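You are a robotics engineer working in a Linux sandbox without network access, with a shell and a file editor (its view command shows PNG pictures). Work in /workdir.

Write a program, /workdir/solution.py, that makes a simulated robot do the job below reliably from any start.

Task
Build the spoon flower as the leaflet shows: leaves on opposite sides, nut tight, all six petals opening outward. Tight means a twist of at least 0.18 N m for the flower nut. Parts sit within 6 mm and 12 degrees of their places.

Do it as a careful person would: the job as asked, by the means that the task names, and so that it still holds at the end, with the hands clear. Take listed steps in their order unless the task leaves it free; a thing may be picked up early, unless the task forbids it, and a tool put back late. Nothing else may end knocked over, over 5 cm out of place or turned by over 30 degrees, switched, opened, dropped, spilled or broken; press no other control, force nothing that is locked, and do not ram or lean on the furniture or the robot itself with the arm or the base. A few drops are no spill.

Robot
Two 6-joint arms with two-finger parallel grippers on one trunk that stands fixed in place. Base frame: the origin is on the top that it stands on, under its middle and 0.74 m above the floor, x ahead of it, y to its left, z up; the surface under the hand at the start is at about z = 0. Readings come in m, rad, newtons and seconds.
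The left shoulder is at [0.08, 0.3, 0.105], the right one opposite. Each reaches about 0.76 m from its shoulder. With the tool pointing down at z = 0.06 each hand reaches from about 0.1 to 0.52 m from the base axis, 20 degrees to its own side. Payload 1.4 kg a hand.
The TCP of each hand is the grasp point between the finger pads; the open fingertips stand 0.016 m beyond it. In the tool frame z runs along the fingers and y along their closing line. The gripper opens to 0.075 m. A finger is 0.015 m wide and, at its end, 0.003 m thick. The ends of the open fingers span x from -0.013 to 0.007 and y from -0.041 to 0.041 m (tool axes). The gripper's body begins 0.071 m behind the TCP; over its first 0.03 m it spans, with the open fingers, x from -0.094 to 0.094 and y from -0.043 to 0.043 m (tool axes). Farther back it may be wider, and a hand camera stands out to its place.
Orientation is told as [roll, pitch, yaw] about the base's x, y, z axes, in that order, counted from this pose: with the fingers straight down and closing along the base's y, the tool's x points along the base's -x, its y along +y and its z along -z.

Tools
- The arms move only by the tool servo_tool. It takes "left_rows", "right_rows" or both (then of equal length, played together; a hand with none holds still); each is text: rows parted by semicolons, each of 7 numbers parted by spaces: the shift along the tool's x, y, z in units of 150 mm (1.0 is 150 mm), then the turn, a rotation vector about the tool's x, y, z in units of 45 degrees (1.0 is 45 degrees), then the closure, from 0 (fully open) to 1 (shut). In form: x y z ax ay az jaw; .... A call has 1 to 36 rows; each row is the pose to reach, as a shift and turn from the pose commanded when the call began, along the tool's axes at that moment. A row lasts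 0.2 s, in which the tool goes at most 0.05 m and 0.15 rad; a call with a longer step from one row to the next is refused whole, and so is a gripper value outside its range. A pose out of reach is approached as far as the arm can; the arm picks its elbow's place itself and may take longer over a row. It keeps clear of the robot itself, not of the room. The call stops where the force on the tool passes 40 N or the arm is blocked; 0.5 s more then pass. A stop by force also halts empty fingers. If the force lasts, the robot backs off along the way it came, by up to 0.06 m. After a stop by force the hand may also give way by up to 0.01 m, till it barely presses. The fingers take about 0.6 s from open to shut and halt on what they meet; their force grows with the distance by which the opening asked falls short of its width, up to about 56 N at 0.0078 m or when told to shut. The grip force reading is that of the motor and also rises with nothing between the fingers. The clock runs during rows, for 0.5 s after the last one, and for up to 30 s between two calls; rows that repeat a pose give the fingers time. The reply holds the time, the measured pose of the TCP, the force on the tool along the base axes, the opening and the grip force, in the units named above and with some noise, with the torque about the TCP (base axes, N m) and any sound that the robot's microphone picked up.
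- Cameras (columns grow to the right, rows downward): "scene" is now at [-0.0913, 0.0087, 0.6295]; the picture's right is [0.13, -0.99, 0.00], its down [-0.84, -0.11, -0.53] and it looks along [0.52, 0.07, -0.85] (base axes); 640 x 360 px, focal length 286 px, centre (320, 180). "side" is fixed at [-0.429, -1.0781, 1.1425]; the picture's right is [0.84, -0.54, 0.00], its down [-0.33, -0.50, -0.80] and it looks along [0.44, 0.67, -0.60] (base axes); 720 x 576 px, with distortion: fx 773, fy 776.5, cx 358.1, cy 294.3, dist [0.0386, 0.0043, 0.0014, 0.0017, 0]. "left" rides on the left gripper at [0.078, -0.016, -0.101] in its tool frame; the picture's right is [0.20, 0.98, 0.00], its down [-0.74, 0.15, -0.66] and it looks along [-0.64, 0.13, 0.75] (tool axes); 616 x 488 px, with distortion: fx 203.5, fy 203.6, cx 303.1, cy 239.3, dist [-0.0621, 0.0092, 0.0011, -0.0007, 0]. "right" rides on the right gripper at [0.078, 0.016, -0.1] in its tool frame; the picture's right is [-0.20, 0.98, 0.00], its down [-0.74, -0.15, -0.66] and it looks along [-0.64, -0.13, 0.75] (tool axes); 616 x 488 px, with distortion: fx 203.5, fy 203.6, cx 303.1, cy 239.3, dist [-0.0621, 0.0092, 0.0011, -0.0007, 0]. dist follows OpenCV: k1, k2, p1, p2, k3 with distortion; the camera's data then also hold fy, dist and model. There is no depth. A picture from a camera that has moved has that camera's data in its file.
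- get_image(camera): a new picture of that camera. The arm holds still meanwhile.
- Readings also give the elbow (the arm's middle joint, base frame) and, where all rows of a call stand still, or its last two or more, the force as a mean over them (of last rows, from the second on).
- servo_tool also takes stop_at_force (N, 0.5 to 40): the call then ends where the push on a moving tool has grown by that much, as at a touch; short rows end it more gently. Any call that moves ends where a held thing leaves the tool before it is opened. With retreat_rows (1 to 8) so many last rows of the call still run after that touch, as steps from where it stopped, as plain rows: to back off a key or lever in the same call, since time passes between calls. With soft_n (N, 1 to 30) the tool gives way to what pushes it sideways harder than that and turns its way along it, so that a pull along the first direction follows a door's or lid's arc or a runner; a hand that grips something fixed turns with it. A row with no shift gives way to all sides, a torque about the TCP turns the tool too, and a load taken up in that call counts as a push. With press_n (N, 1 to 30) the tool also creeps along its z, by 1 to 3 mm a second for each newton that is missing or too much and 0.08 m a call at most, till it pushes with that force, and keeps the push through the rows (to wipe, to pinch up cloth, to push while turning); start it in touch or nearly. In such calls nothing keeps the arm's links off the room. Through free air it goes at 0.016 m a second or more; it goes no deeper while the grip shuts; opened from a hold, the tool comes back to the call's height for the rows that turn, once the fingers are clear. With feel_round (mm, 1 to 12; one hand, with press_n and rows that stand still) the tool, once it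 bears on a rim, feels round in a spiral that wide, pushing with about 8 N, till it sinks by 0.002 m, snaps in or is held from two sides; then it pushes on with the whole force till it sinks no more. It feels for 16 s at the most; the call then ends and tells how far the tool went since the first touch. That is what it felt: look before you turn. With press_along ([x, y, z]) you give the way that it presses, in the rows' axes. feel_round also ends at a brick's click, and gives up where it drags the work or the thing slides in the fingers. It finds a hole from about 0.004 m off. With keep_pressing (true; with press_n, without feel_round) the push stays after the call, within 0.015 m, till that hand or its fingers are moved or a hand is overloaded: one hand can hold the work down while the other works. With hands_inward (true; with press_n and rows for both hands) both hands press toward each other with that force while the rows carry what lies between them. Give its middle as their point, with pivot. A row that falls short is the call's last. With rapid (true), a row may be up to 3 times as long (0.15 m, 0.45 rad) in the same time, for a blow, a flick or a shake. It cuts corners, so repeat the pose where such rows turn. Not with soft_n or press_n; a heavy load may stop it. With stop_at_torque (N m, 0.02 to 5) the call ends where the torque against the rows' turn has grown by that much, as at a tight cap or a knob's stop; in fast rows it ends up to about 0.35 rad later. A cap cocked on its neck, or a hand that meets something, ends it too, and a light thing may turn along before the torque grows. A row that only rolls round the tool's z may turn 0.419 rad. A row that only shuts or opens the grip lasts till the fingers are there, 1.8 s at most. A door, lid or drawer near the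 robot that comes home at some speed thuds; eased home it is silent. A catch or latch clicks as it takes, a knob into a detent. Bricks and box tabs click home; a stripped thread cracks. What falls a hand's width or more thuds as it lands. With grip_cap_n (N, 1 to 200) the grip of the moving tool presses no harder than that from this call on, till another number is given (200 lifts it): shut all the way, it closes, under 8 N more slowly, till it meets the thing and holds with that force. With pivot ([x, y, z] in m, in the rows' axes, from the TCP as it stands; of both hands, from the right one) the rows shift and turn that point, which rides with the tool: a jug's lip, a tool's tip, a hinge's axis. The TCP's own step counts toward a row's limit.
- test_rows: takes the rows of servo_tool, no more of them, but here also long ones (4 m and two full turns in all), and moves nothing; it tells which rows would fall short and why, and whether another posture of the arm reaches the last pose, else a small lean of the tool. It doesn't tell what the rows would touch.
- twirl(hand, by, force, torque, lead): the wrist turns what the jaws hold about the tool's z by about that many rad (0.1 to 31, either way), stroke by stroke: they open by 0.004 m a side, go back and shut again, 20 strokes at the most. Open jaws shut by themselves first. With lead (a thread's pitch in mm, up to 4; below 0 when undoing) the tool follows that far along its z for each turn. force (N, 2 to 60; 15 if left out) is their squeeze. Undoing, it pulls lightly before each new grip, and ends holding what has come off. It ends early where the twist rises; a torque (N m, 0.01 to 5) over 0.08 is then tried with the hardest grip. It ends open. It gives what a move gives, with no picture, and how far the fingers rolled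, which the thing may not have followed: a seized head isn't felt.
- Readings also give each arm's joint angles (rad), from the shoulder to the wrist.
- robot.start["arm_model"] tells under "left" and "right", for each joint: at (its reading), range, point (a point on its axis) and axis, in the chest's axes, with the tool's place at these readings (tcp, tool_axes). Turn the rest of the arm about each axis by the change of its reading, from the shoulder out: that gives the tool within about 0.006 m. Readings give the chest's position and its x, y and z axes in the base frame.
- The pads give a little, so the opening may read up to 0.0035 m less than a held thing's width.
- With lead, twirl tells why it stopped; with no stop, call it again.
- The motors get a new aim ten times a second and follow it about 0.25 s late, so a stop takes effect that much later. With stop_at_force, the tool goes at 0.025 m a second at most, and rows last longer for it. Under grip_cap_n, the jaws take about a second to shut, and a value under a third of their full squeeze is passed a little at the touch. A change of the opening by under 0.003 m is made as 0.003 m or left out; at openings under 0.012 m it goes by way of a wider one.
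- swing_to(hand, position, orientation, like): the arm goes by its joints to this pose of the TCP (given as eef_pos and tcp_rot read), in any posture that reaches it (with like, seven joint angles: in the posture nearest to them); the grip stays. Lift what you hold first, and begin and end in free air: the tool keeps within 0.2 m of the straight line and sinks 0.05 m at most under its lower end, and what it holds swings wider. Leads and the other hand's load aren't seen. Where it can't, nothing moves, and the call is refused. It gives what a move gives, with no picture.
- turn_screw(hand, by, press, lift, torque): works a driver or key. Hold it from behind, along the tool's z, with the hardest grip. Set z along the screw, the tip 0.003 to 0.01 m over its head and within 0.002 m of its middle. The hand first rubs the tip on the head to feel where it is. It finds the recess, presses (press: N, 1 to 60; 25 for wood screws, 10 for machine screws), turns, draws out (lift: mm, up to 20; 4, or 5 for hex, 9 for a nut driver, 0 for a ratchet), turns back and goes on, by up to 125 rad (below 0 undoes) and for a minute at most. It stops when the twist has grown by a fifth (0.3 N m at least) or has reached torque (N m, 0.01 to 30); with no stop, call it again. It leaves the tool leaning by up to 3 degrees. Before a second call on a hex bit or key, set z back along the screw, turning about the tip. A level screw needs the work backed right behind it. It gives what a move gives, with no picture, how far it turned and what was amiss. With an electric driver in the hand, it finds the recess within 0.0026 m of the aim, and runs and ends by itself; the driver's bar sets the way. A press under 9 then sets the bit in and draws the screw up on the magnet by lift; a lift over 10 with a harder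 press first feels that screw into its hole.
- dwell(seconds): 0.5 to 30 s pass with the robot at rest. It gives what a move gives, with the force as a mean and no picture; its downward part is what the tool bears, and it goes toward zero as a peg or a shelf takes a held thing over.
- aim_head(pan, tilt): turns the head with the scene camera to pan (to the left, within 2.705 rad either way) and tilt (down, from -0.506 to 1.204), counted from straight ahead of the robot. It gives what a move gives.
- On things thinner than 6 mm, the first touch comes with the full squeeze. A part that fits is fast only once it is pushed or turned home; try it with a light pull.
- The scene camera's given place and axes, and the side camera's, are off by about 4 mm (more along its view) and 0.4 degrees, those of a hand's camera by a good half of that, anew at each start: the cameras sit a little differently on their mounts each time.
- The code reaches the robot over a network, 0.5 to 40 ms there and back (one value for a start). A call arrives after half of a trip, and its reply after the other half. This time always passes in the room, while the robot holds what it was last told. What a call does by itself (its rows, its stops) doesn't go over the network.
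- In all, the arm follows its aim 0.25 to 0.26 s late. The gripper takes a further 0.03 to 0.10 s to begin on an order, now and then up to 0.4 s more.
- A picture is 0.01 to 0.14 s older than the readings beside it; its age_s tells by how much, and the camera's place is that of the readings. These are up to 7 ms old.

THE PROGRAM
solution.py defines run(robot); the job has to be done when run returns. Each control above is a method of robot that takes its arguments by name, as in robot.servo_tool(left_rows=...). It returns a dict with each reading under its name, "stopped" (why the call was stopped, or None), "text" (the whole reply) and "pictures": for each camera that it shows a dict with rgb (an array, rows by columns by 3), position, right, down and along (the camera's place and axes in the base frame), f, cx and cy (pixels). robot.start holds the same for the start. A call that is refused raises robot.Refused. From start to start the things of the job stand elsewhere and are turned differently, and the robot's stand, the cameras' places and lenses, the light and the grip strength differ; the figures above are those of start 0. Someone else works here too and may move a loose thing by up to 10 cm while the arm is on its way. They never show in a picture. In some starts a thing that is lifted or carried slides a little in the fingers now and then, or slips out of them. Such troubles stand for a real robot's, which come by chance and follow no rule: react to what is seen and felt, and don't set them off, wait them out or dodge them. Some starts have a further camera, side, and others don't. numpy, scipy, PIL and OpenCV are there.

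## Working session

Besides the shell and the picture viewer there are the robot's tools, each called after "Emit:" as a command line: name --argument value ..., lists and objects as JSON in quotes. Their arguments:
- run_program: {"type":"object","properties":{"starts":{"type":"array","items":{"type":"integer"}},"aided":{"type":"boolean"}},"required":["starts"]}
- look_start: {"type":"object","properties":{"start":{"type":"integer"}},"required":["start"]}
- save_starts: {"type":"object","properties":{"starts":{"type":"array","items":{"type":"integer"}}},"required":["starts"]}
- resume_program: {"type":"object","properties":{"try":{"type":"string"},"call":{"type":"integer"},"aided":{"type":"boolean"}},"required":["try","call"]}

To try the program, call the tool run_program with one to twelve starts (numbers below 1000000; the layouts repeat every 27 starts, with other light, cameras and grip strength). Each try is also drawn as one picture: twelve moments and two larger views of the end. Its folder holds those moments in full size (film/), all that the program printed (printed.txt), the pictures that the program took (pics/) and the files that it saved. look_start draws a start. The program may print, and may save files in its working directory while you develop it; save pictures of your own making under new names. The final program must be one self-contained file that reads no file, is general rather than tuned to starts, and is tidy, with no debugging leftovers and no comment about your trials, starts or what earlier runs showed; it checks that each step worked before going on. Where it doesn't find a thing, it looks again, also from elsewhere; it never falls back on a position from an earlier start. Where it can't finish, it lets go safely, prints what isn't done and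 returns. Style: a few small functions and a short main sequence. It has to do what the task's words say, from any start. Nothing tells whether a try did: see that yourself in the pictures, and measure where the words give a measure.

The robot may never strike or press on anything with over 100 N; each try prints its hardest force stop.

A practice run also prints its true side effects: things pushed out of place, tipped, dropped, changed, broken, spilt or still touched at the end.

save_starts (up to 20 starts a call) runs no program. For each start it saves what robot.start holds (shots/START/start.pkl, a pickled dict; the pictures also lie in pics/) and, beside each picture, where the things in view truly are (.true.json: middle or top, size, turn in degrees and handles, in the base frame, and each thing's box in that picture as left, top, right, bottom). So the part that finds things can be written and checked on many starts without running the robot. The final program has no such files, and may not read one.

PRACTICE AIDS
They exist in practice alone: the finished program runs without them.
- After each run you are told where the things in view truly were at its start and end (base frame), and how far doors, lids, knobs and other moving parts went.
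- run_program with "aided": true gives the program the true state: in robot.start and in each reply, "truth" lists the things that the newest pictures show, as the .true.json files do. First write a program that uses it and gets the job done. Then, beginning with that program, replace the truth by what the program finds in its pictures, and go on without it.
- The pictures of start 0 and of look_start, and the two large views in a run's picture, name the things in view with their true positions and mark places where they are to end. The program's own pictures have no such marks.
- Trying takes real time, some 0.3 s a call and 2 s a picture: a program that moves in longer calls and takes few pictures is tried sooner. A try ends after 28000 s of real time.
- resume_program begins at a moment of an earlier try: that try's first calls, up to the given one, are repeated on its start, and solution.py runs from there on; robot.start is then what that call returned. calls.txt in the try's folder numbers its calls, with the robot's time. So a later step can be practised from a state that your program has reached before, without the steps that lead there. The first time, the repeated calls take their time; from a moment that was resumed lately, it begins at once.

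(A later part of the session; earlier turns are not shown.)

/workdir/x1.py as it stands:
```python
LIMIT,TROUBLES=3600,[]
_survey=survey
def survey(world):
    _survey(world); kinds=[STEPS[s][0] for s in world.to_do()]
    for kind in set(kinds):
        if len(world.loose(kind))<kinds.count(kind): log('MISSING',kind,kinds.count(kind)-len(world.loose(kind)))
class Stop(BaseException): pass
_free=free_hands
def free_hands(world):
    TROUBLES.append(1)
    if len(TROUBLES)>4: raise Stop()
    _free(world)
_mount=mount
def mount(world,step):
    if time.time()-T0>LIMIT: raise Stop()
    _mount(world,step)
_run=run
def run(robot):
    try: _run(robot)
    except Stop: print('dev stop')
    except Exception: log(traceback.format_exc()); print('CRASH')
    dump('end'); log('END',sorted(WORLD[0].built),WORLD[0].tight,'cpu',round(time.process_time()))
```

```bash
cd /workdir; wc -l src/*.py dev2.py x1.py; cat src/a_base.py src/b_camera.py
```

```text
   145 src/a_base.py
    94 src/b_camera.py
   137 src/c_shapes.py
   150 src/d_fit.py
   123 src/e_arm.py
   121 src/f_room.py
   115 src/g_world.py
   133 src/h_grasp.py
   152 src/i_find.py
   235 src/j_survey.py
   198 src/k_pick.py
   277 src/l_mount.py
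    52 src/m_main.py
   115 dev2.py
    22 x1.py
  2069 total
"""Builds the spoon flower of the leaflet."""
import contextlib
import copy
import functools
import itertools
import operator

import cv2
import numpy as np
from scipy import ndimage
from scipy.linalg import block_diag
from scipy.spatial import ConvexHull, cKDTree
from scipy.spatial.transform import Rotation

MM, DEG = 0.001, np.pi / 180
RNG = np.random.default_rng(0)


class Failed(Exception):
    """A step did not work."""


class Blocked(Failed):
    """There is no free way."""


# ---------------------------------------------------------------- poses: 4 x 4 matrices or stacks of them

def shift(x=0.0, y=0.0, z=0.0):
    xyz = np.stack(np.broadcast_arrays(x, y, z), -1)
    T = np.tile(np.eye(4), xyz.shape[:-1] + (1, 1))
    T[..., :3, 3] = xyz
    return T


def turn(axis, angle):
    i, j = {"x": (1, 2), "y": (2, 0), "z": (0, 1)}[axis]
    T = np.tile(np.eye(4), np.shape(angle) + (1, 1))
    T[..., i, i] = T[..., j, j] = np.cos(angle)
    T[..., j, i], T[..., i, j] = np.sin(angle), -np.sin(angle)
    return T


def twist(v):
    """The pose with shift v[:3] and rotation vector v[3:]."""
    T = shift(*v[:3])
    T[:3, :3] = Rotation.from_rotvec(v[3:]).as_matrix()
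    return T


def untwist(T):
    return np.r_[T[:3, 3], Rotation.from_matrix(T[:3, :3]).as_rotvec()]


def adjoint(T):
    """The matrix that turns small twists in that frame into twists in the base frame."""
    R = T[:3, :3]
    return np.block([[R, np.cross(T[:3, 3], R.T).T], [np.zeros((3, 3)), R]])


def apply(T, points):
    return np.atleast_2d(points) @ np.swapaxes(T[..., :3, :3], -1, -2) + T[..., None, :3, 3]


def unit(v):
    return v / (np.linalg.norm(v, axis=-1, keepdims=True) + 1e-12)


def wrap(angle, period=2 * np.pi):
    return (angle + period / 2) % period - period / 2


def heading(v):
    return np.arctan2(v[..., 1], v[..., 0])


inv, norm, first = np.linalg.inv, np.linalg.norm, operator.itemgetter(0)
DOWN = turn("y", np.pi)


def pointing(yaw, tilt):
    """A hand with level closing line whose fingers lean from straight down toward yaw."""
    return turn("z", yaw) @ turn("y", -np.asarray(tilt)) @ DOWN


# ---------------------------------------------------------------- kinematics

SHOULDER = {"left": np.array([0.06, 0.3, 0.105]), "right": np.array([0.06, -0.3, 0.105])}
LINKS = [shift(x=0.02), shift(z=0.264), shift(-0.06, 0, 0.245), shift(z=0.074), shift(), shift(0.044, 0, 0.1662)]
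AXES = "zyyyxz"
LOW = np.array([-2.5, -1.535, 0.55, -1.535, -1.42, -2.059])
HIGH = np.array([2.5, 2.059, 3.054, 1.535, 1.42, 2.059])
LINK_WEIGHED, LINK_MASSES = np.array([1, 2, 4, 5]), np.array([1.4, 1, 0.8, 0.8])
LINK_CENTRES = np.array([(0, 0, 0.13, 1), (-0.03, 0, 0.12, 1), (0, 0, 0, 1), (0.015, 0, 0.08, 1)])


def frames(side, q):
    """The frames of the six joints and of the tool."""
    T, out = shift(*SHOULDER[side]), []
    for j in range(6):
        out.append(T @ turn(AXES[j], q[..., j]))
        T = out[-1] @ LINKS[j]
    return out + [T]


def forward(side, q):
    return frames(side, q)[-1]


def backward(side, T):
    """Joint angles for tool poses; out of reach they lie outside the limits."""
    wrist = (T @ inv(LINKS[5]))[..., :3, 3] - SHOULDER[side]
    base = heading(wrist)
    M = turn("z", -base) @ T
    pitch = wrap(np.arctan2(M[..., 0, 2], M[..., 2, 2]) - 2) + 2
    r = np.hypot(wrist[..., 0], wrist[..., 1]) - 0.02 - 0.074 * np.sin(pitch)
    z = wrist[..., 2] - 0.074 * np.cos(pitch)
    upper, fore = 0.264, np.hypot(0.245, 0.06)
    bend = np.arccos(np.clip((r * r + z * z - upper ** 2 - fore ** 2) / (2 * upper * fore), -1, 1))
    lean = np.arctan2(r, z) - np.arctan2(fore * np.sin(bend), upper + fore * np.cos(bend))
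    elbow = bend + np.arctan2(0.06, 0.245)
    return np.stack([base, lean, elbow, pitch - lean - elbow, -np.arcsin(np.clip(M[..., 1, 2], -1, 1)),
                     np.arctan2(M[..., 1, 0], M[..., 1, 1])], -1)


def slack(q):
    """How far the joints are from their limits, and the wrist from the first joint's axis."""
    lean, fore, pitch = np.moveaxis(np.cumsum(q[..., 1:4], -1), -1, 0)
    radius = 0.02 + 0.264 * np.sin(lean) + 0.245 * np.sin(fore) - 0.06 * np.cos(fore) + 0.074 * np.sin(pitch)
    return np.minimum(np.minimum(q - LOW, HIGH - q).min(-1), 5 * (radius - 0.06))


def jacobian(side, q):
    """The twist of the hand for each joint."""
    return np.array([adjoint(F)[:, 3 + "xyz".index(axis)] for F, axis in zip(frames(side, q), AXES)]).T


def sag(side, q):
    """The pattern in which the joints give under the arm's weight."""
    F = np.stack(frames(side, q)[:6], -3)
    lever = (F[..., None, LINK_WEIGHED, :2, :] @ LINK_CENTRES[..., None])[..., 0] - F[..., None, :2, 3]
    moment = (lever * (LINK_MASSES * (np.arange(6)[:, None] <= LINK_WEIGHED))[..., None]).sum(-2)
    axis = np.stack([F[..., j, :2, "xyz".index(AXES[j])] for j in range(6)], -2)
    torque = 9.81 * (axis[..., 1] * moment[..., 0] - axis[..., 0] * moment[..., 1])
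    return torque * np.array([0, 0.05, 0.1, 0.25, 0.7, 0]) * DEG
# ---------------------------------------------------------------- cameras

MOUNT = {"left": twist([0.07816, -0.01608, -0.10106, -0.59919, -0.48825, 1.30391]),
         "right": twist([0.07807, 0.01617, -0.10019, -0.51501, -0.63256, 1.68987])}
# An arm's errors: six joint zeros, six plays, the sag, six figures each for its own seat and its camera's.
ERROR_MEAN = np.r_[np.zeros(6), np.array([0.1, 0.03, 0.04, 0.08, 0.2, 0.25]) * DEG, 1.1, 0, 0, 0, 0, -0.8 * DEG, np.zeros(7)]
ERROR_SPREAD = np.r_[np.array([0.2, 1, 1.2, 2.5, 1.6, 2.2, 0.06, 0.03, 0.04, 0.06, 0.15, 0.2]) * DEG, 0.4,
                     [20 * MM] * 3, [0.4 * DEG] * 3, [2 * MM] * 3, [0.25 * DEG] * 3]
JOINT_NOISE = np.array([0.06, 0.04, 0.05, 0.08, 0.12, 0.15]) * DEG
HOME = np.array([0, 0.431, 1.328, 1.384, 0, 0])     # in this posture the hand's place is read nearly right


def joint_errors(side, q, play):
    """The matrix that turns an arm's errors into true minus read joint angles."""
    return np.c_[np.eye(6), -np.diag(play), sag(side, q), np.zeros((6, 12))]


def hand_motion(side, q, play):
    """The matrix that turns small changes of an arm's errors into the twist of its hand."""
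    seat = np.c_[np.zeros((6, 13)), adjoint(shift(*SHOULDER[side])), np.zeros((6, 6))]
    return jacobian(side, q) @ joint_errors(side, q, play) + seat


def error_weight(side):
    """The inverse covariance of an arm's errors."""
    at_home = (adjoint(shift(*-forward(side, HOME)[:3, 3])) @ hand_motion(side, HOME, np.zeros(6)))[:3] / (3 * MM)
    return np.diag(ERROR_SPREAD ** -2) + at_home.T @ at_home


class View:
    """A picture and the pose of its camera."""

    def __init__(self, picture, arm, robot_balls):
        self.rgb, self.arm = picture["rgb"], arm
        self.smooth = cv2.GaussianBlur(self.rgb.astype(np.float32) + 12, (0, 0), 0.7)
        self.f = np.array([picture["f"], picture.get("fy", picture["f"])])
        self.centre = np.array([picture["cx"], picture["cy"]])
        self.dist = np.array(picture.get("dist", np.zeros(5)), float)
        self.T = shift(*picture["position"])
        self.T[:3, :3] = Rotation.from_matrix(np.c_[picture["right"], picture["down"], picture["along"]]).as_matrix()
        if arm:
            self.q = backward(arm.side, self.T @ inv(MOUNT[arm.side]))
            self.play, self.gap, self.noise = arm.play, arm.gap, np.zeros(6)
            self.place()
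        self.open = self.past_robot(robot_balls)

    def past_robot(self, balls):
        """The mask of the pixels in which the robot is not in the way."""
        rows, columns = np.mgrid[2:self.rgb.shape[0]:4, 2:self.rgb.shape[1]:4]
        reach = balls[:, :3] - self.eye
        ahead = self.rays(np.c_[columns.ravel(), rows.ravel()]) @ reach.T
        free = (ahead < np.sqrt(np.maximum((reach ** 2).sum(1) - balls[:, 3] ** 2, 0))).all(1)
        mask = cv2.resize(free.reshape(rows.shape).astype(np.uint8), self.rgb.shape[1::-1])
        for solid in hand_solids(self.gap) if self.arm else []:
            cv2.fillConvexPoly(mask, cv2.convexHull(self.project(apply(self.hand, solid.points)).astype(np.int32)), 0)
        return cv2.erode(mask, np.ones((7, 7)), borderValue=0)

    def place(self):
        errors = joint_errors(self.arm.side, self.q, self.play) @ self.arm.errors
        self.hand = self.arm.base @ forward(self.arm.side, self.q + errors + self.noise)
        self.T = self.hand @ self.arm.mount()

    def motion(self):
        """How the camera moves with its arm's errors and with the noise of its own joint angles."""
        return np.c_[hand_motion(self.arm.side, self.q, self.play)[:, :-6], adjoint(self.T), jacobian(self.arm.side, self.q)]

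    @property
    def eye(self):
        return self.T[:3, 3]

    def project(self, points):
        """Pixels of points; those behind the camera land outside the picture."""
        P = (points - self.eye) @ self.T[:3, :3]
        z = np.maximum(P[..., 2], 1e-4)
        x, y = np.clip(P[..., 0] / z, -2.5, 2.5), np.clip(P[..., 1] / z, -2.5, 2.5)
        k1, k2, p1, p2, k3 = self.dist
        r = x * x + y * y
        return np.stack([x * k + 2 * p1 * x * y + p2 * (r + 2 * x * x),
                         y * k + 2 * p2 * x * y + p1 * (r + 2 * y * y)], -1) * self.f + self.centre

    def flat(self, pixels):
        """Pixels as undistorted points at unit depth."""
        points = ((pixels - self.centre) / self.f).reshape(-1, 1, 2)
        return cv2.undistortPointsIter(points, np.eye(3), self.dist, None, None, (3, 30, 1e-9))[:, 0]

    def rays(self, pixels):
        return unit(np.c_[self.flat(pixels), np.ones(len(pixels))]) @ self.T[:3, :3].T

    def inside(self, pixels, border=3):
        return ((pixels > border) & (pixels < np.array(self.rgb.shape[1::-1]) - 1 - border)).all(-1)

    def shows(self, pixels):
        return sample(self.open, pixels) > 0
```

```bash
cd /workdir; cat src/c_shapes.py src/d_fit.py
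```

```text
# ---------------------------------------------------------------- shapes, in millimetres

def thin(points, pitch):
    return points[np.unique(np.round(points / pitch), axis=0, return_index=True)[1]]


class Solid:
    """A convex body with points along its edges."""

    def __init__(self, points, pitch=2.0):
        self.points = np.asarray(points, float) * MM
        hull = ConvexHull(self.points)
        self.planes = np.unique(hull.equations.round(7), axis=0)
        rows = []
        for a, (corners, neighbours) in enumerate(zip(hull.simplices, hull.neighbors)):
            for k, b in enumerate(neighbours):
                if a < b and hull.equations[a, :3] @ hull.equations[b, :3] < 0.99999:
                    p, q = self.points[np.delete(corners, k)]
                    if np.cross(*hull.equations[[a, b], :3]) @ (q - p) < 0:
                        p, q = q, p
                    n = max(1, round(norm(q - p) / (pitch * MM)))
                    rows += [(p + (q - p) * (i + 0.5) / n, unit(q - p), *hull.equations[[a, b], :3]) for i in range(n)]
        self.edges = np.array(rows)

    def skin(self, pitch=2.5 * MM):
        """Points all over the surface."""
        points = []
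        for corners in self.points[ConvexHull(self.points).simplices]:
            n = int(norm(corners - np.roll(corners, 1, 0), axis=1).max() / pitch) + 1
            points.append(np.array([(i, j, n - i - j) for i in range(n + 1) for j in range(n + 1 - i)]) / n @ corners)
        return thin(np.vstack(points), pitch)

    def placed(self, T):
        solid = copy.copy(self)
        solid.points, solid.planes = apply(T, self.points), self.planes @ inv(T)
        return solid

    def hides(self, eye, points, margin):
        """Which of the points lie behind this body, grown by the margin."""
        height = self.planes[:, :3] @ eye + self.planes[:, 3] - margin
        rate = (points - eye) @ self.planes[:, :3].T
        with np.errstate(divide="ignore", invalid="ignore"):
            t = -height / rate
        return np.where(rate < 0, t, 0).max(1) < np.where(rate >= 0, t, 1).min(1).clip(max=1)


def box(x, y, z):
    return np.array(list(itertools.product(x, y, z)), float)


def ring(radius, z, n=24, phase=0.0):
    angle = phase + np.arange(n) * 2 * np.pi / n
    return np.c_[radius * np.cos(angle), radius * np.sin(angle), np.full(n, z)]


def drum(radius, low, high, n=24, phase=0.0):
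    return np.r_[ring(radius, low, n, phase), ring(radius, high, n, phase)]


FINGER = np.array([(6.5, 0, 16), (-8.5, 0, 16), (6.5, 3, 16), (-8.5, 3, 16), (6.5, 0, -70), (6.5, 23, -70),
                   (-85, 0, -70), (-85, 23, -70)], float)
PALM = Solid(box((-105, 5), (-45, 45), (-110, -68)), 20)
WRIST = Solid(drum(31, -200, -105, 12) - [44, 0, 0], 20)


@functools.lru_cache(64)
def hand_solids(gap):
    finger = FINGER + [0, gap / 2 / MM, 0]
    return [Solid(finger, 20), Solid(finger * [1, -1, 1], 20), PALM, WRIST]


class Shape:
    """A thing: convex solids and the rims of the holes in their tops."""

    def __init__(self, solids, rims=()):
        self.solids = [Solid(points) for points in solids]
        self.points = np.vstack([s.points for s in self.solids])
        lids = [Solid(np.r_[rim, rim - [0, 0, 10]], 1.5).edges for rim in rims]
        self.middle = (self.points.min(0) + self.points.max(0)) / 2
        self.skin = np.vstack([s.skin() for s in self.solids])
        self.edges = np.vstack([s.edges for s in self.solids] + [e[(abs(e[:, 1, 2]) < 0.5) & (e[:, 0, 2] > e[:, 0, 2].mean())]
                                                                 for e in lids])

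    def joined(self, other, T):
        """The same with another shape on it in that pose."""
        both = copy.copy(self)
        edges = other.edges @ T[:3, :3].T + np.outer([1, 0, 0, 0], T[:3, 3])
        both.solids, both.edges = self.solids + [solid.placed(T) for solid in other.solids], np.r_[self.edges, edges]
        both.points, both.skin = np.r_[self.points, apply(T, other.points)], np.r_[self.skin, apply(T, other.skin)]
        return both

    def near(self, point, radius):
        """The same with only the edges around that point."""
        piece = copy.copy(self)
        piece.edges = self.edges[norm(self.edges[:, 0] - point, axis=1) < radius]
        return piece


def bar(p, q, width, thickness):
    """A bar between two points (x, z)."""
    across = unit(np.array([q[1] - p[1], 0, p[0] - q[0]])) * thickness / 2
    return [np.array([x, y, z]) + side * across for x, z in (p, q) for y in (-width / 2, width / 2) for side in (-1, 1)]


def bowl(frame, length, width, egg):
    """A spoon's bowl with its rim in the frame's x-y plane."""
    x, y, _ = ring(1, 0, 36).T
    rim = np.c_[x * length / 2, y * width / 2 * (1 - egg * x), 0 * x]
    return apply(frame, np.vstack([rim * k - [0, 0, 8.3 * (1 - k ** 2.2)] for k in (1, 0.85, 0.6, 0.25)]) * MM) / MM


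def hexagon(radius, low, high):
    """A six-sided prism with a flat toward x."""
    return drum(radius, low, high, 6, np.pi / 6)


def six(points):
    return list(apply(turn("z", np.arange(6) * np.pi / 3), points))


BOWLS = {"leaf": shift(0.0593, 0, 0.0293) @ turn("y", -32 * DEG), "petal": shift(0.0238, 0, 0.0539) @ turn("y", -50.7 * DEG)}
PEGS = (-110, -55), (-110, 0), (-110, 55), (-50, 55), (20, 55), (100, -45), (100, 40)
SHAPES = {
    "stand": Shape([np.r_[drum(55, 0, 16, 48), ring(52, 20, 48)], hexagon(4.65, 20, 169), np.r_[drum(3.9, 169, 188), ring(3, 189)]]),
    "petal board": Shape([box((-135, 135), (-75, 75), (1.5, 9))]
                         + [box((x - 3, x + 3), (y - 5, y + 5), (10, 22.5)) for x in (-105, -15, 75) for y in (-40, 40)]),
    "stem board": Shape([box((-140, 140), (-85, 85), (1.5, 9))] + [box((x - 12, x + 12), (23, 31), (10, 19.5)) for x in (-50, 20)]
                        + [drum(3.5, 10, 22, 12) + [x, y, 0] for x, y in PEGS]),
    "sleeve": Shape([drum(8, 0, 36)], [ring(5.2, 36)]),
    "leaf": Shape([hexagon(10.4, 0, 12), bar((9, 3.8), (33.5, 12.8), 6, 2), bowl(BOWLS["leaf"], 63.5, 35.7, 0.16)],
                  [ring(4.8, 12, 6, np.pi / 6)]),
    "holder": Shape([drum(26.8, 0, 4.4, 36), hexagon(12.5, 4, 18)] + six(box((17.8, 24.2), (-5.3, 5.3), (4.3, 18.3))),
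                    [ring(4.8, 18, 6, np.pi / 6)]),
    "disc": Shape([drum(15, 0, 8, 36)], [ring(4.5, 8)]),
    "nut": Shape([drum(7.8, 0, 13), np.r_[drum(12.5, 14, 25), drum(11.5, 13, 26)]], [ring(4, 26)]),
    "petal": Shape([box((-1, 1), (-3.2, 3.2), (0, 24.8)), bar((0, 24.8), (7.3, 32.8), 6.2, 1.8), bowl(BOWLS["petal"], 57.7, 36.7, 0.14)]),
}
# ---------------------------------------------------------------- fitting shapes to the edges in pictures

TONES = np.float32([[0.25, 0.5, 0.25], [2, -2, 0], [1, 1, -2]]).T


def tones(view):
    """Lightness and two colour channels, all independent of the exposure."""
    return np.log(cv2.GaussianBlur(view.smooth, (0, 0), 0.6)) @ TONES


def sample(image, pixels):
    flat = pixels.reshape(-1, 2).astype(np.float32)
    flat = np.pad(flat, ((0, -len(flat) % 512 or 512 * (not len(flat))), (0, 0))).reshape(-1, 512, 2)
    values = cv2.remap(image, flat, None, cv2.INTER_LINEAR, borderMode=cv2.BORDER_REPLICATE)
    return values.reshape(flat.size // 2, -1)[:pixels.size // 2].reshape(pixels.shape[:-1] + image.shape[2:])


def outline(shape, T, view, screens=()):
    """Points (in the shape's frame) of the edges that the view shows, and their outward normals in the picture."""
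    eye = apply(inv(T), view.eye)[0]
    point, along, left, right = np.swapaxes(shape.edges, 0, 1)
    a, b = ((eye - point) * left).sum(1) > 0, ((eye - point) * right).sum(1) > 0
    keep = (a != b) | (a & b & ((left * right).sum(1) < 0.7))
    point, along = point[keep], along[keep] * np.where(a[keep], -1, 1)[:, None]
    keep = view.inside(view.project(apply(T, point)))
    for solid in shape.solids:
        keep &= ~solid.hides(eye, point, -0.1 * MM)
    for solids, S in list(screens) + ([(hand_solids(view.gap), view.hand)] if view.arm else []):
        for solid in solids:
            keep &= ~solid.hides(apply(inv(S), view.eye)[0], apply(inv(S) @ T, point), 0.8 * MM)
    point, along = point[keep], along[keep]
    step = view.project(apply(T, point + along * MM)) - view.project(apply(T, point))
    return point, unit(step)[:, ::-1] * [1, -1]


def slopes(view, pixels, normals, reach):
    """Offsets along the normals, and how sharply the tone changes there."""
    offsets = np.arange(-reach - 1, reach + 1.01, 0.5)
    strip = sample(view.smooth, pixels[:, None] + offsets[:, None] * normals[:, None])
    return offsets[1:-1], norm((strip[:, 2:] - strip[:, :-2]) / strip.mean(1, keepdims=True) @ TONES, axis=-1)


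def nearest_edges(view, pixels, normals, reach):
    """How far along its normal each pixel is from an edge, and how clear that edge is (0 to 1)."""
    offsets, slope = slopes(view, pixels, normals, reach)
    peak = (slope[:, 1:-1] >= slope[:, :-2]) & (slope[:, 1:-1] >= slope[:, 2:])
    merit = peak * np.sqrt(slope[:, 1:-1]) * np.exp(-0.7 * (offsets[1:-1] / reach) ** 2)
    i, k = np.arange(len(pixels)), merit.argmax(1) + 1
    before, at, after = slope[i, k - 1], slope[i, k], slope[i, k + 1]
    between = np.clip(0.5 * (before - after) / (before - 2 * at + after - 1e-9), -0.5, 0.5)
    return offsets[k] + 0.5 * between, peak[i, k - 1] * at ** 2 / (at ** 2 + 0.04 ** 2)


def shifted_edges(view, pixels, normals, reach):
    """The same for the one shift of all the pixels that lays them best on edges."""
    offsets, slope = slopes(view, pixels, normals, reach)
    shifts = np.mgrid[-reach:reach + 1, -reach:reach + 1].reshape(2, -1)
    miss = normals @ shifts[:, norm(shifts, axis=0) <= reach]
    met = np.take_along_axis(slope / (slope + 0.06), np.round(2 * (miss - offsets[0])).astype(int), 1)
    best = (met - 0.1 * (miss / reach) ** 2).sum(0).argmax()
    return miss[:, best], met[:, best]


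def colour_edges(view, pixels, outward, reach, colour):
    """The same for the edges at which that colour ends."""
    width = 5 if reach > 15 else 3
    offsets = np.arange(-reach - width, reach + width + 1)
    strip = sample(view.colours, (pixels[:, None] + offsets[:, None] * outward[:, None]).round()) == list(COLOURS).index(colour)
    drop = ndimage.correlate1d(strip / width, [1] * width + [0] + [-1] * width)[:, width:-width]
    best = (drop - 0.2 * (offsets[width:-width] / reach) ** 2).argmax(1)
    return offsets[width + best], (drop[np.arange(len(best)), best] > 0.7) * view.shows(pixels) * 0.3


def evidence(shape, T, view, reach, screens=(), colour=None):
    """Normal equations for the twist that takes the shape's edges to those in the picture, and how well each is met."""
    points, normals = outline(shape, T, view, screens)
    points = apply(T, points)
    pixels = view.project(points)
    if reach > 5 and colour and hasattr(view, "colours"):
        miss, clear = colour_edges(view, pixels, normals, reach, colour)
    else:
        miss, clear = (shifted_edges if reach > 5 else nearest_edges)(view, pixels, normals, reach)
    pull = ((view.project(points + 1e-5 * np.eye(3)[:, None]) - pixels) * normals).sum(-1).T / 1e-5
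    J = np.c_[pull, np.cross(points, pull)]
    density = min(1, view.f[0] * 2 * MM / norm(T[:3, 3] - view.eye))
    trust = density * clear / (1 + (miss / (0.35 * reach)) ** 2) ** 2 / (0.4 * reach) ** 2
    return J.T @ (J * trust[:, None]), J.T @ (trust * miss), clear * np.exp(-0.5 * (miss / 0.6) ** 2)


def fit(shape, T, views, spread, reaches=(4, 3, 2, 2, 1.5, 1.5), screens=(), loose=0.7 * MM, colour=None, frame=None):
    """Refines a pose. The spread tells how far it may move along and about the frame's axes, or else its own.
    Each camera may be off by loose across its ray, and by more along it, since a thing's size tells little of
    its distance. Returns the pose and how well each of its edge points is met."""
    start, offsets, middle = T, np.zeros((len(views), 3)), apply(T, shape.edges[:, 0].mean(0))[0]
    axes = adjoint(np.eye(4) if frame is None else inv(T) @ frame) * spread
    doubts = [loose ** 2 * np.eye(3) + np.outer(ray, ray) * 0.05 ** 2 for ray in [middle - view.eye for view in views]]
    weight = inv(block_diag(axes @ axes.T, *doubts))
    for reach in reaches:
        H, g, found = weight.copy(), -weight @ np.r_[untwist(inv(start) @ T), offsets.ravel()], [np.zeros(1)]
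        for k, view in enumerate(views):
            seen = shift(*offsets[k]) @ T
            A, b, met = evidence(shape, seen, view, reach, screens, colour)
            M = np.c_[adjoint(seen), np.kron(np.eye(len(views))[k], np.eye(6, 3))]
            H, g, found = H + M.T @ A @ M, g + M.T @ b, found + [met]
        change = np.linalg.solve(H, g)
        T, offsets = T @ twist(change[:6]), offsets + change[6:].reshape(-1, 3)
    return T, np.concatenate(found)


def best_fit(shape, starts, views, spread, *more, **options):
    """The best of the fits from several poses."""
    return max((fit(shape, T, views, spread, *more, **options) for T in starts), key=lambda each: (each[1] - 0.25).sum())


def search(shape, T, views, spread, *more, frame=None, **options):
    """The best fit from that pose and from random ones within the spread, and then from others ever nearer to it."""
    frame = T if frame is None else frame
    for scale in 1, 0.6, 0.3:
        starts = [T] + [frame @ twist(jolt) @ inv(frame) @ T for jolt in RNG.normal(0, scale, (8, 6)) * spread]
        T, met = best_fit(shape, starts, views, spread, *more, frame=frame, **options)
    return T, met


def calibrate(arms, views, things, reaches):
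    """Adjusts the arms' errors and the things' poses together till all pictures agree."""
    starts = [thing.T for thing in things]
    blocks = [error_weight(arm.side) for arm in arms] + [np.diag(JOINT_NOISE ** -2)] * len(views)
    blocks += [np.diag(thing.spread ** -2) for thing in things]
    weight, cuts = block_diag(*blocks), np.cumsum([len(block) for block in blocks])[:-1]
    column = dict(zip([*arms, *views, *things], np.split(np.arange(len(weight)), cuts)))
    for reach in reaches:
        state = np.concatenate([arm.errors - ERROR_MEAN for arm in arms] + [view.noise for view in views]
                               + [untwist(inv(start) @ thing.T) for start, thing in zip(starts, things)])
        H, g = weight.copy(), -weight @ state
        for view in views:
            motion = view.motion()
            for thing in things:
                if norm(thing.middle - view.eye) < 0.55:
                    A, b, _ = evidence(thing.shape, thing.T, view, reach, colour=KINDS[thing.kind][0])
                    M, k = np.c_[-motion, adjoint(thing.T)], np.r_[column[view.arm], column[view], column[thing]]
                    H[np.ix_(k, k)] += M.T @ A @ M
                    g[k] += M.T @ b
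        change = np.linalg.solve(H, g)
        for arm in arms:
            arm.errors = arm.errors + change[column[arm]]
        for view in views:
            view.noise = view.noise + change[column[view]]
            view.place()
        for thing in things:
            thing.T = thing.T @ twist(change[column[thing]])
```

```bash
cd /workdir; cat src/e_arm.py src/f_room.py src/g_world.py
```

```text
# ---------------------------------------------------------------- arms

WIGGLE = np.array([0.4, 0.42, -0.7, 0.8, 0.8, 0.8]) * DEG   # twice this, to and fro, just frees the joints from friction
STIFFNESS = np.array([80, 80, 80, 10, 10, 10])              # of the joints, in N m per rad


class Arm:
    """An arm, with the model that turns its readings into true poses."""

    def __init__(self, robot, side):
        self.robot, self.side = robot, side
        self.errors, self.play = ERROR_MEAN.copy(), np.zeros(6)
        self.q, self.jaw, self.bias = None, 0.0, np.zeros(6)
        self.read(robot.start)
        self.resume()

    def read(self, reply):
        T = shift(*reply[self.side + "_eef_pos"])
        T[:3, :3] = Rotation.from_euler("xyz", reply[self.side + "_tcp_rot"]).as_matrix()
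        q = backward(self.side, T @ DOWN)
        if self.q is not None:
            self.play = np.clip(self.play + np.where(abs(q - self.q) > 0.1 * DEG, q - self.q, 0) / (0.25 * DEG), -1, 1)
        self.q, self.gap, self.reply = q, reply[self.side + "_finger_gap"], reply

    def resume(self):
        """Makes the present pose the commanded one. If that is refused, the next way through free air makes up for it."""
        self.command = forward(self.side, self.q)
        angles = Rotation.from_matrix((self.command @ DOWN)[:3, :3]).as_euler("xyz")
        self.sure = False
        with contextlib.suppress(self.robot.Refused):
            self.read(self.robot.swing_to(hand=self.side, position=self.command[:3, 3].tolist(), orientation=angles.tolist()))
            self.sure = True

    @property
    def base(self):
        return shift(*SHOULDER[self.side]) @ twist(self.errors[13:19]) @ shift(*-SHOULDER[self.side])

    def mount(self):
        return MOUNT[self.side] @ twist(self.errors[-6:])

    def offsets(self, q):
        return self.errors[:6] + self.errors[12] * sag(self.side, q)

    def true(self, q):
        return self.base @ forward(self.side, q + self.offsets(q))

    @property
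    def pose(self):
        return self.true(self.q - self.errors[6:12] * self.play)

    def joints(self, T):
        """The readings at which the hand has that true pose."""
        q = backward(self.side, inv(self.base) @ T)
        return q - self.offsets(q - self.errors[:6])

    def send(self, path, **options):
        """Commands one set of joint angles a row."""
        for at in range(0, len(path), 36):
            poses = forward(self.side, np.clip(path[at:at + 36], LOW, HIGH))
            rows = [np.r_[untwist(T) / np.repeat([0.15, np.pi / 4], 3), self.jaw] for T in inv(self.command) @ poses]
            text = "; ".join(" ".join(f"{x:.7f}" for x in row) for row in rows)
            self.read(self.robot.servo_tool(**{self.side + "_rows": text}, **options))
            self.command = poses[-1]
            if self.reply["stopped"] or any("out of reach" in key for key in self.reply):
                reason = self.reply["stopped"] or "out of reach"
                self.resume()
                raise Failed(f"the {self.side} arm stopped: {reason}")

    def steps(self, goal, stride=1.0):
        """The way from here to these joint angles, cut into rows."""
        T = forward(self.side, np.linspace(self.q, goal, 12))
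        moves = np.array([untwist(step) for step in inv(T[:-1]) @ T[1:]])
        size = 11 * max(norm(moves[:, :3], axis=1).max() / 0.04, norm(moves[:, 3:], axis=1).max() / 0.125)
        return np.linspace(self.q, goal, int(size / stride) + 2)

    def travel(self, goal, clearance=None):
        """Goes straight to these joint angles, slowly where there is little room, and leads by as much as friction holds back."""
        rows = self.steps(goal)
        room = ndimage.minimum_filter1d(clearance(rows), 3) if clearance else np.ones(len(rows))
        time = np.cumsum(0.03 / room.clip(0.008, 0.03))
        share = np.interp(np.linspace(time[0], time[-1], int(time[-1] - time[0]) + 2), time, np.linspace(0, 1, len(rows)))
        lead = np.clip(goal - self.q, -abs(WIGGLE), abs(WIGGLE)) - self.bias
        self.send(self.q + np.outer(np.r_[share, 1, 1], goal - self.q) + lead, rapid=True)
        if not self.sure:
            self.resume()

    def wiggle(self, path, strength=2.3, fade=4):
        """Follows the path with a slight tremble, which frees the joints from friction and then dies away."""
        if slack(path[-1]) < 0:
            raise Failed(f"the {self.side} arm does not reach that far")
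        sizes = np.r_[np.full(len(path), strength), np.linspace(strength, 1.4, fade + 1)[1:], 0]
        path = np.array(list(path) + [path[-1]] * (fade + 1))
        size = WIGGLE + [0, abs(sag(self.side, path[-1])[1]), 0, 0, 0, 0]     # a loaded shoulder has more friction
        self.send(path - self.bias + np.outer(sizes * (-1) ** np.arange(len(sizes)), size), rapid=True)
        self.play = np.zeros(6)

    def settle(self, T, within=0.6 * MM, tries=3):
        """Brings the hand, in free air, exactly to a pose nearby."""
        for _ in range(tries):
            q = self.joints(T)
            self.wiggle(self.steps(q, 0.3)[1:], 3.1, 10)
            self.bias = np.clip(self.bias + 0.4 * (self.q - q), -0.7 * DEG, 0.7 * DEG)
            if norm((self.pose - T)[:3, 3]) < within:
                break

    def glide(self, start, end, step=2 * MM, strength=2.3):
        """Moves the hand slowly along a straight line."""
        move = untwist(inv(start) @ end)
        n = max(2, int(np.ceil(max(norm(move[:3]) / step, norm(move[3:]) / (15 * step)))))
        self.wiggle(self.joints(np.array([start @ twist(move * (i + 1) / n) for i in range(n)])), strength)

    def press(self, T, point, force):
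        """With the hand in that pose, pushes a point of it straight down for a moment.
        A command that merely lay lower would push it sideways as well."""
        q = self.joints(T)
        give = (adjoint(shift(*-point)) @ jacobian(self.side, q))[2] / STIFFNESS
        self.wiggle(q - np.outer(force * np.minimum(np.arange(1, 10) / 4, 1), give))
        self.send([self.q])

    def grip(self, gap, force=200):
        """Opens the fingers to that gap, or for 0 shuts them with that force."""
        self.jaw = float(np.clip(1 - gap / 0.075, 0, 1))
        self.send([backward(self.side, self.command)] * (2 if gap else 6), grip_cap_n=force)
# ---------------------------------------------------------------- keeping clear of things

def chain(p, q, radius, n):
    """Balls (x, y, z, radius) along a line, from millimetres."""
    return np.c_[np.linspace(p, q, n), np.full(n, radius)] * MM


def finger_balls():
    balls = []
    for z in (14.5, 10, 4, -3, -12, -24, -40, -58):
        radius, back = 1.5 + (16 - z) * 0.116, -8.5 - (16 - z) * 0.89
        balls.append(chain((6.5 - radius, radius, z), (back + radius, radius, z), radius, 5))
    return np.vstack(balls)


FINGER_BALLS = finger_balls()
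HAND_BALLS = np.vstack([chain((-16, y, -90), (-86, y, -90), 25, 4) for y in (-25, 0, 25)]
                       + [chain((-44, 0, -125), (-44, 0, -170), 35, 2), chain((0, 0, -130), (70, 0, -130), 14, 4)])
LENS_BALL = np.array([[92, 20, -120, 24]]) * MM
LINK_BALLS = {1: chain((0, 0, 60), (0, 0, 264), 42, 5), 2: np.r_[chain((0, -18, 0), (0, 18, 0), 45, 2),
              chain((-60, 0, 50), (-60, 0, 245), 38, 5)],
              3: np.r_[chain((0, 0, 37), (0, 0, 74), 45, 2), chain((-40, 0, 74), (-70, 0, 74), 31, 2)]}
GUARD = chain((-20, -40, -90), (-20, 40, -90), 45, 2)   # the hand as the robot's own guard against collisions sees it
TRUNK = np.vstack([chain((0, 0, 10), (0, 0, 50), 50, 2), chain((0, 0, 80), (-120, 0, 450), 30, 10)]
                  + [chain(s / MM - [0, 0, 85], s / MM, 73, 3) for s in SHOULDER.values()])


def carry(T, balls):
    centres = apply(T, balls[:, :3])
    return np.concatenate([centres, np.broadcast_to(balls[:, 3:], centres.shape[:-1] + (1,))], -1)


def hand_balls(side, gap):
    finger = FINGER_BALLS + [0, gap / 2, 0, 0]
    return np.vstack([finger, finger * [1, -1, 1, 1], HAND_BALLS, LENS_BALL * [1, 1 if side == "right" else -1, 1, 1]])


def body(arm, q, gap):
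    """Balls that cover the hand, and others that cover the arm."""
    hand = arm.true(q)
    F = frames(arm.side, backward(arm.side, hand))
    links = np.concatenate([carry(F[j], balls) for j, balls in LINK_BALLS.items()], -2)
    return carry(hand, hand_balls(arm.side, gap)), links


def apart(balls, others):
    """The least distance between two sets of balls."""
    centres = norm(balls[..., :, None, :3] - others[..., None, :, :3], axis=-1)
    return (centres - balls[..., :, None, 3] - others[..., None, :, 3]).min((-1, -2))


class Space:
    """The free space of one arm, as things stand."""

    def __init__(self, arm, other, points, limits):
        self.arm, self.tree, self.limits = arm, cKDTree(points, balanced_tree=False, compact_nodes=False), limits
        self.other = np.array([[0, 0, -9, 0]])
        if other:
            hand, links = body(other, other.q, other.gap)
            self.other = np.vstack([hand[:2 * len(FINGER_BALLS):7], hand[2 * len(FINGER_BALLS):], links])

    def free(self, balls):
        """How far the balls are from the things and from the bench."""
        distance = self.tree.query(balls[..., :3], distance_upper_bound=balls[..., 3].max(initial=0) + 0.04)[0]
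        return (np.minimum(distance, balls[..., 2]) - balls[..., 3]).min(-1)

    def clearance(self, q, gap, load=None):
        """The room left at these joint angles; all but the fingers need 8 mm more."""
        hand, links = body(self.arm, q, gap)
        fingers, bulk = np.split(hand, [2 * len(FINGER_BALLS)], -2)
        outer = np.concatenate([fingers[..., ::7, :], bulk], -2)
        whole = np.concatenate([outer, links], -2)
        inside = np.minimum(whole[..., :3] - self.limits[0], self.limits[1] - whole[..., :3]).min(-1) - whole[..., 3]
        guard = np.concatenate([outer, carry(self.arm.true(q), GUARD)], -2)
        room = [self.free(bulk), self.free(links), apart(guard, TRUNK), apart(guard, links[..., :5, :]),
                apart(links[..., 5:, :], TRUNK), apart(whole, self.other) - 2 * MM, inside.min(-1)]
        room = np.minimum(np.min(room, 0) - 8 * MM, self.free(fingers))
        if load is not None:
            load = carry(self.arm.true(q), load)
            room = np.min([room, self.free(load), apart(load[..., ::5, :], np.r_[TRUNK, self.other])], 0)
        return np.where(slack(q) > 0, room, -1)

    def advance(self, a, b, gap, load, ends, margin):
        """How far the straight way between joint angles stays clear by the margin, or near its ends by what they have."""
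        q = np.linspace(a, b, 2 + int(abs(b - a).max() / 0.04))
        tips = forward(self.arm.side, q)[:, :3, 3]
        need = np.min([np.minimum(room - MM + 12 * margin * norm(tips - tip, axis=1), margin) for tip, room in ends], 0)
        for at in range(0, len(q), 12):
            tight = np.flatnonzero(self.clearance(q[at:at + 12], gap, load) < need[at:at + 12])
            if len(tight):
                return q[max(0, at + tight[0] - 2)]
        return b

    def route(self, start, goal, gap, load=None):
        """Joint angles that lead to the goal: two trees of free ways grow, mostly upward, till they meet."""
        side, pair = self.arm.side, np.array([start, goal])
        ends = list(zip(forward(side, pair)[:, :3, 3], self.clearance(pair, gap, load)))
        for margin in (15 * MM, 8 * MM, 2 * MM) if ends[1][1] > -8 * MM else ():
            advance = functools.partial(self.advance, gap=gap, load=load, ends=ends, margin=margin)
            trees, new = [[[start]], [[goal]]], [start]
            for attempt in range(200):
                grown, facing = trees[attempt % 2], trees[1 - attempt % 2]
                if attempt:
                    way = grown[RNG.integers(len(grown)) * RNG.integers(2)]
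                    raised = shift(*RNG.normal(0, 0.02 + attempt * 5e-4, 2), RNG.uniform(0.02, 0.2)) @ forward(side, way[-1])
                    aim = np.clip(backward(side, raised) + RNG.normal(0, attempt * 3e-3, 6), LOW + 0.1, HIGH - 0.1)
                    new = way + [advance(way[-1], aim)]
                    if norm(new[-1] - way[-1]) < 0.05:
                        continue
                    grown.append(new)
                rest = min(facing, key=lambda way: norm(way[-1] - new[-1]))
                end = advance(rest[-1], new[-1])
                if end is new[-1]:
                    way = (new + rest[::-1])[::1 - 2 * (attempt % 2)]
                    for i in range(len(way)):
                        far = next((k for k in range(len(way) - 1, i + 1, -1) if advance(way[i], way[k]) is way[k]), i + 1)
                        del way[i + 1:far]
                    return way[1:]
                if norm(end - rest[-1]) > 0.05:
                    facing.append(rest + [end])
        raise Blocked(f"no free way for the {side} arm")
# ---------------------------------------------------------------- what is known of the bench

FOLDED = np.array([0, -20, 75, 80, 0, 0]) * DEG
FIXTURES = "stand", "stem board", "petal board"
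# The steps of the leaflet: the part, its height on the stand in mm and its turn in degrees.
STEPS = [("sleeve", 20, 0), ("leaf", 56, 0), ("sleeve", 68, 0), ("leaf", 104, 180), ("sleeve", 116, 0), ("holder", 152, 0),
         ("disc", 170, 0), ("nut", 185, 0)] + [("petal", 156.8, yaw) for yaw in (0, 120, 240, 60, 180, 300)]
LEAF, HOLDER, NUT = 1, 5, 7


class Part:
    def __init__(self, kind, T, score=1.0):
        self.kind, self.shape, self.T, self.score = kind, SHAPES[kind], T, score
        self.arm, self.hold, self.width = None, None, None
        self.spread = np.array([0.03, 0.03, 1e-4, 1e-4, 1e-4, 0.2] if kind in FIXTURES else [5 * MM] * 3 + [0.1] * 3)

    @property
    def middle(self):
        return apply(self.T, self.shape.middle)[0]

    def load(self):
        """Balls that cover the part, in the frame of the hand that holds it."""
        points = apply(self.hold, thin(self.shape.skin, 5 * MM))
        return np.c_[points, np.full(len(points), MM)]


class World:
    def __init__(self, robot):
        self.robot, self.left, self.right = robot, Arm(robot, "left"), Arm(robot, "right")
        self.arms, self.parts, self.end = (self.left, self.right), [], None
        self.built, self.tight = {}, False                      # for each step done, its part's pose on the stand
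        self.stand = Part("stand", turn("z", -np.pi / 2))       # its x is the way that the first leaf points
        self.clutter, self.limits = np.array([[0, 0, -1.0]]), np.array([[-0.35, -0.8, -1], [0.9, 0.9, 2]])

    def other(self, arm):
        return self.right if arm is self.left else self.left

    def look(self, arm=None):
        """A picture by the arm's camera, or else by the head's."""
        camera, balls = arm.side if arm else "scene", [np.minimum(TRUNK, [9, 9, 9, 45 * MM])]
        for each in self.arms:
            hand, links = body(each, each.q, each.gap)
            balls += [links + [0, 0, 0, 10 * MM]] + ([] if each is arm else [hand + [0, 0, 0, 3 * MM]])
        return View(self.robot.get_image(camera=camera)["pictures"][camera], arm, np.vstack(balls))

    def loose(self, kind):
        return [part for part in self.parts if part.kind == kind]

    def to_do(self):
        return [step for step in range(len(STEPS)) if step not in self.built]

    def seat(self, step):
        """Where the part of a step belongs."""
        kind, height, yaw = STEPS[step]
        if kind == "petal":
            holder = self.built.get(HOLDER, np.eye(4))
            return self.stand.T @ turn("z", heading(holder[:3, 0]) + yaw * DEG) @ shift(21 * MM, 0, height * MM)
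        return self.stand.T @ turn("z", yaw * DEG) @ shift(z=height * MM)

    def record(self, step, T):
        """Notes that the part of a step sits on the stand in that pose, or for None that it does not."""
        self.built.pop(step, None)
        if T is not None:
            self.built[step] = inv(self.stand.T) @ T
        self.stand.shape = SHAPES["stand"]
        for k, pose in self.built.items():
            self.stand.shape = self.stand.shape.joined(SHAPES[STEPS[k][0]], pose)

    def held(self, arm):
        return next((part for part in self.parts if part.arm is arm), None)

    def space(self, arm, without=(), alone=False, later=False):
        """The arm's free space. Alone, the other arm is taken to be out of the way; later, the flower to be finished."""
        for part in self.parts:
            if part.arm:
                part.T = part.arm.pose @ part.hold
        things = [part for part in self.parts if part.arm is not arm and part not in without]
        things += [Part(STEPS[step][0], self.seat(step)) for step in self.to_do() if later]
        points = np.vstack([self.clutter] + [apply(part.T, part.shape.skin) for part in things])
        return Space(arm, None if alone else self.other(arm), points, self.limits)

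    def follow(self, arm, goal):
        """Takes the arm to these joint angles along a free way."""
        part, space = self.held(arm), self.space(arm)
        load = part and part.load()
        for q in space.route(arm.q, goal, arm.gap, load):
            arm.travel(q, functools.partial(space.clearance, gap=arm.gap, load=load))

    def make_room(self, arm, poses):
        """Sends the other arm off if it is in the way of these hand poses."""
        q, part = arm.joints(poses), self.held(arm)
        with_it, alone = (self.space(arm, alone=alone).clearance(q, arm.gap, part and part.load()) for alone in (False, True))
        if (with_it < np.minimum(alone, 10 * MM)).any():
            self.park(self.other(arm))

    def move(self, arm, T):
        """Takes the hand to a pose, if need be after sending the other arm off."""
        self.make_room(arm, T)
        try:
            self.follow(arm, arm.joints(T))
        except Blocked:
            self.park(self.other(arm))
            self.follow(arm, arm.joints(T))

    def open(self, arm, gap):
        """Sets the empty fingers to that gap, if need be after drawing back from what is near."""
        space = self.space(arm)
        if min(space.clearance(arm.q, each) for each in np.linspace(arm.gap, gap, 8)) < 3 * MM:
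            self.park(arm)
        arm.grip(gap)

    def park(self, arm):
        """Folds the arm up, turned away from the other one."""
        folded = FOLDED + np.outer([25, 10, 0, -10], [DEG if arm is self.left else -DEG, 0, 0, 0, 0, 0])
        self.follow(arm, folded[np.minimum(self.space(arm).clearance(folded, arm.gap), 0.02).argmax()])
```

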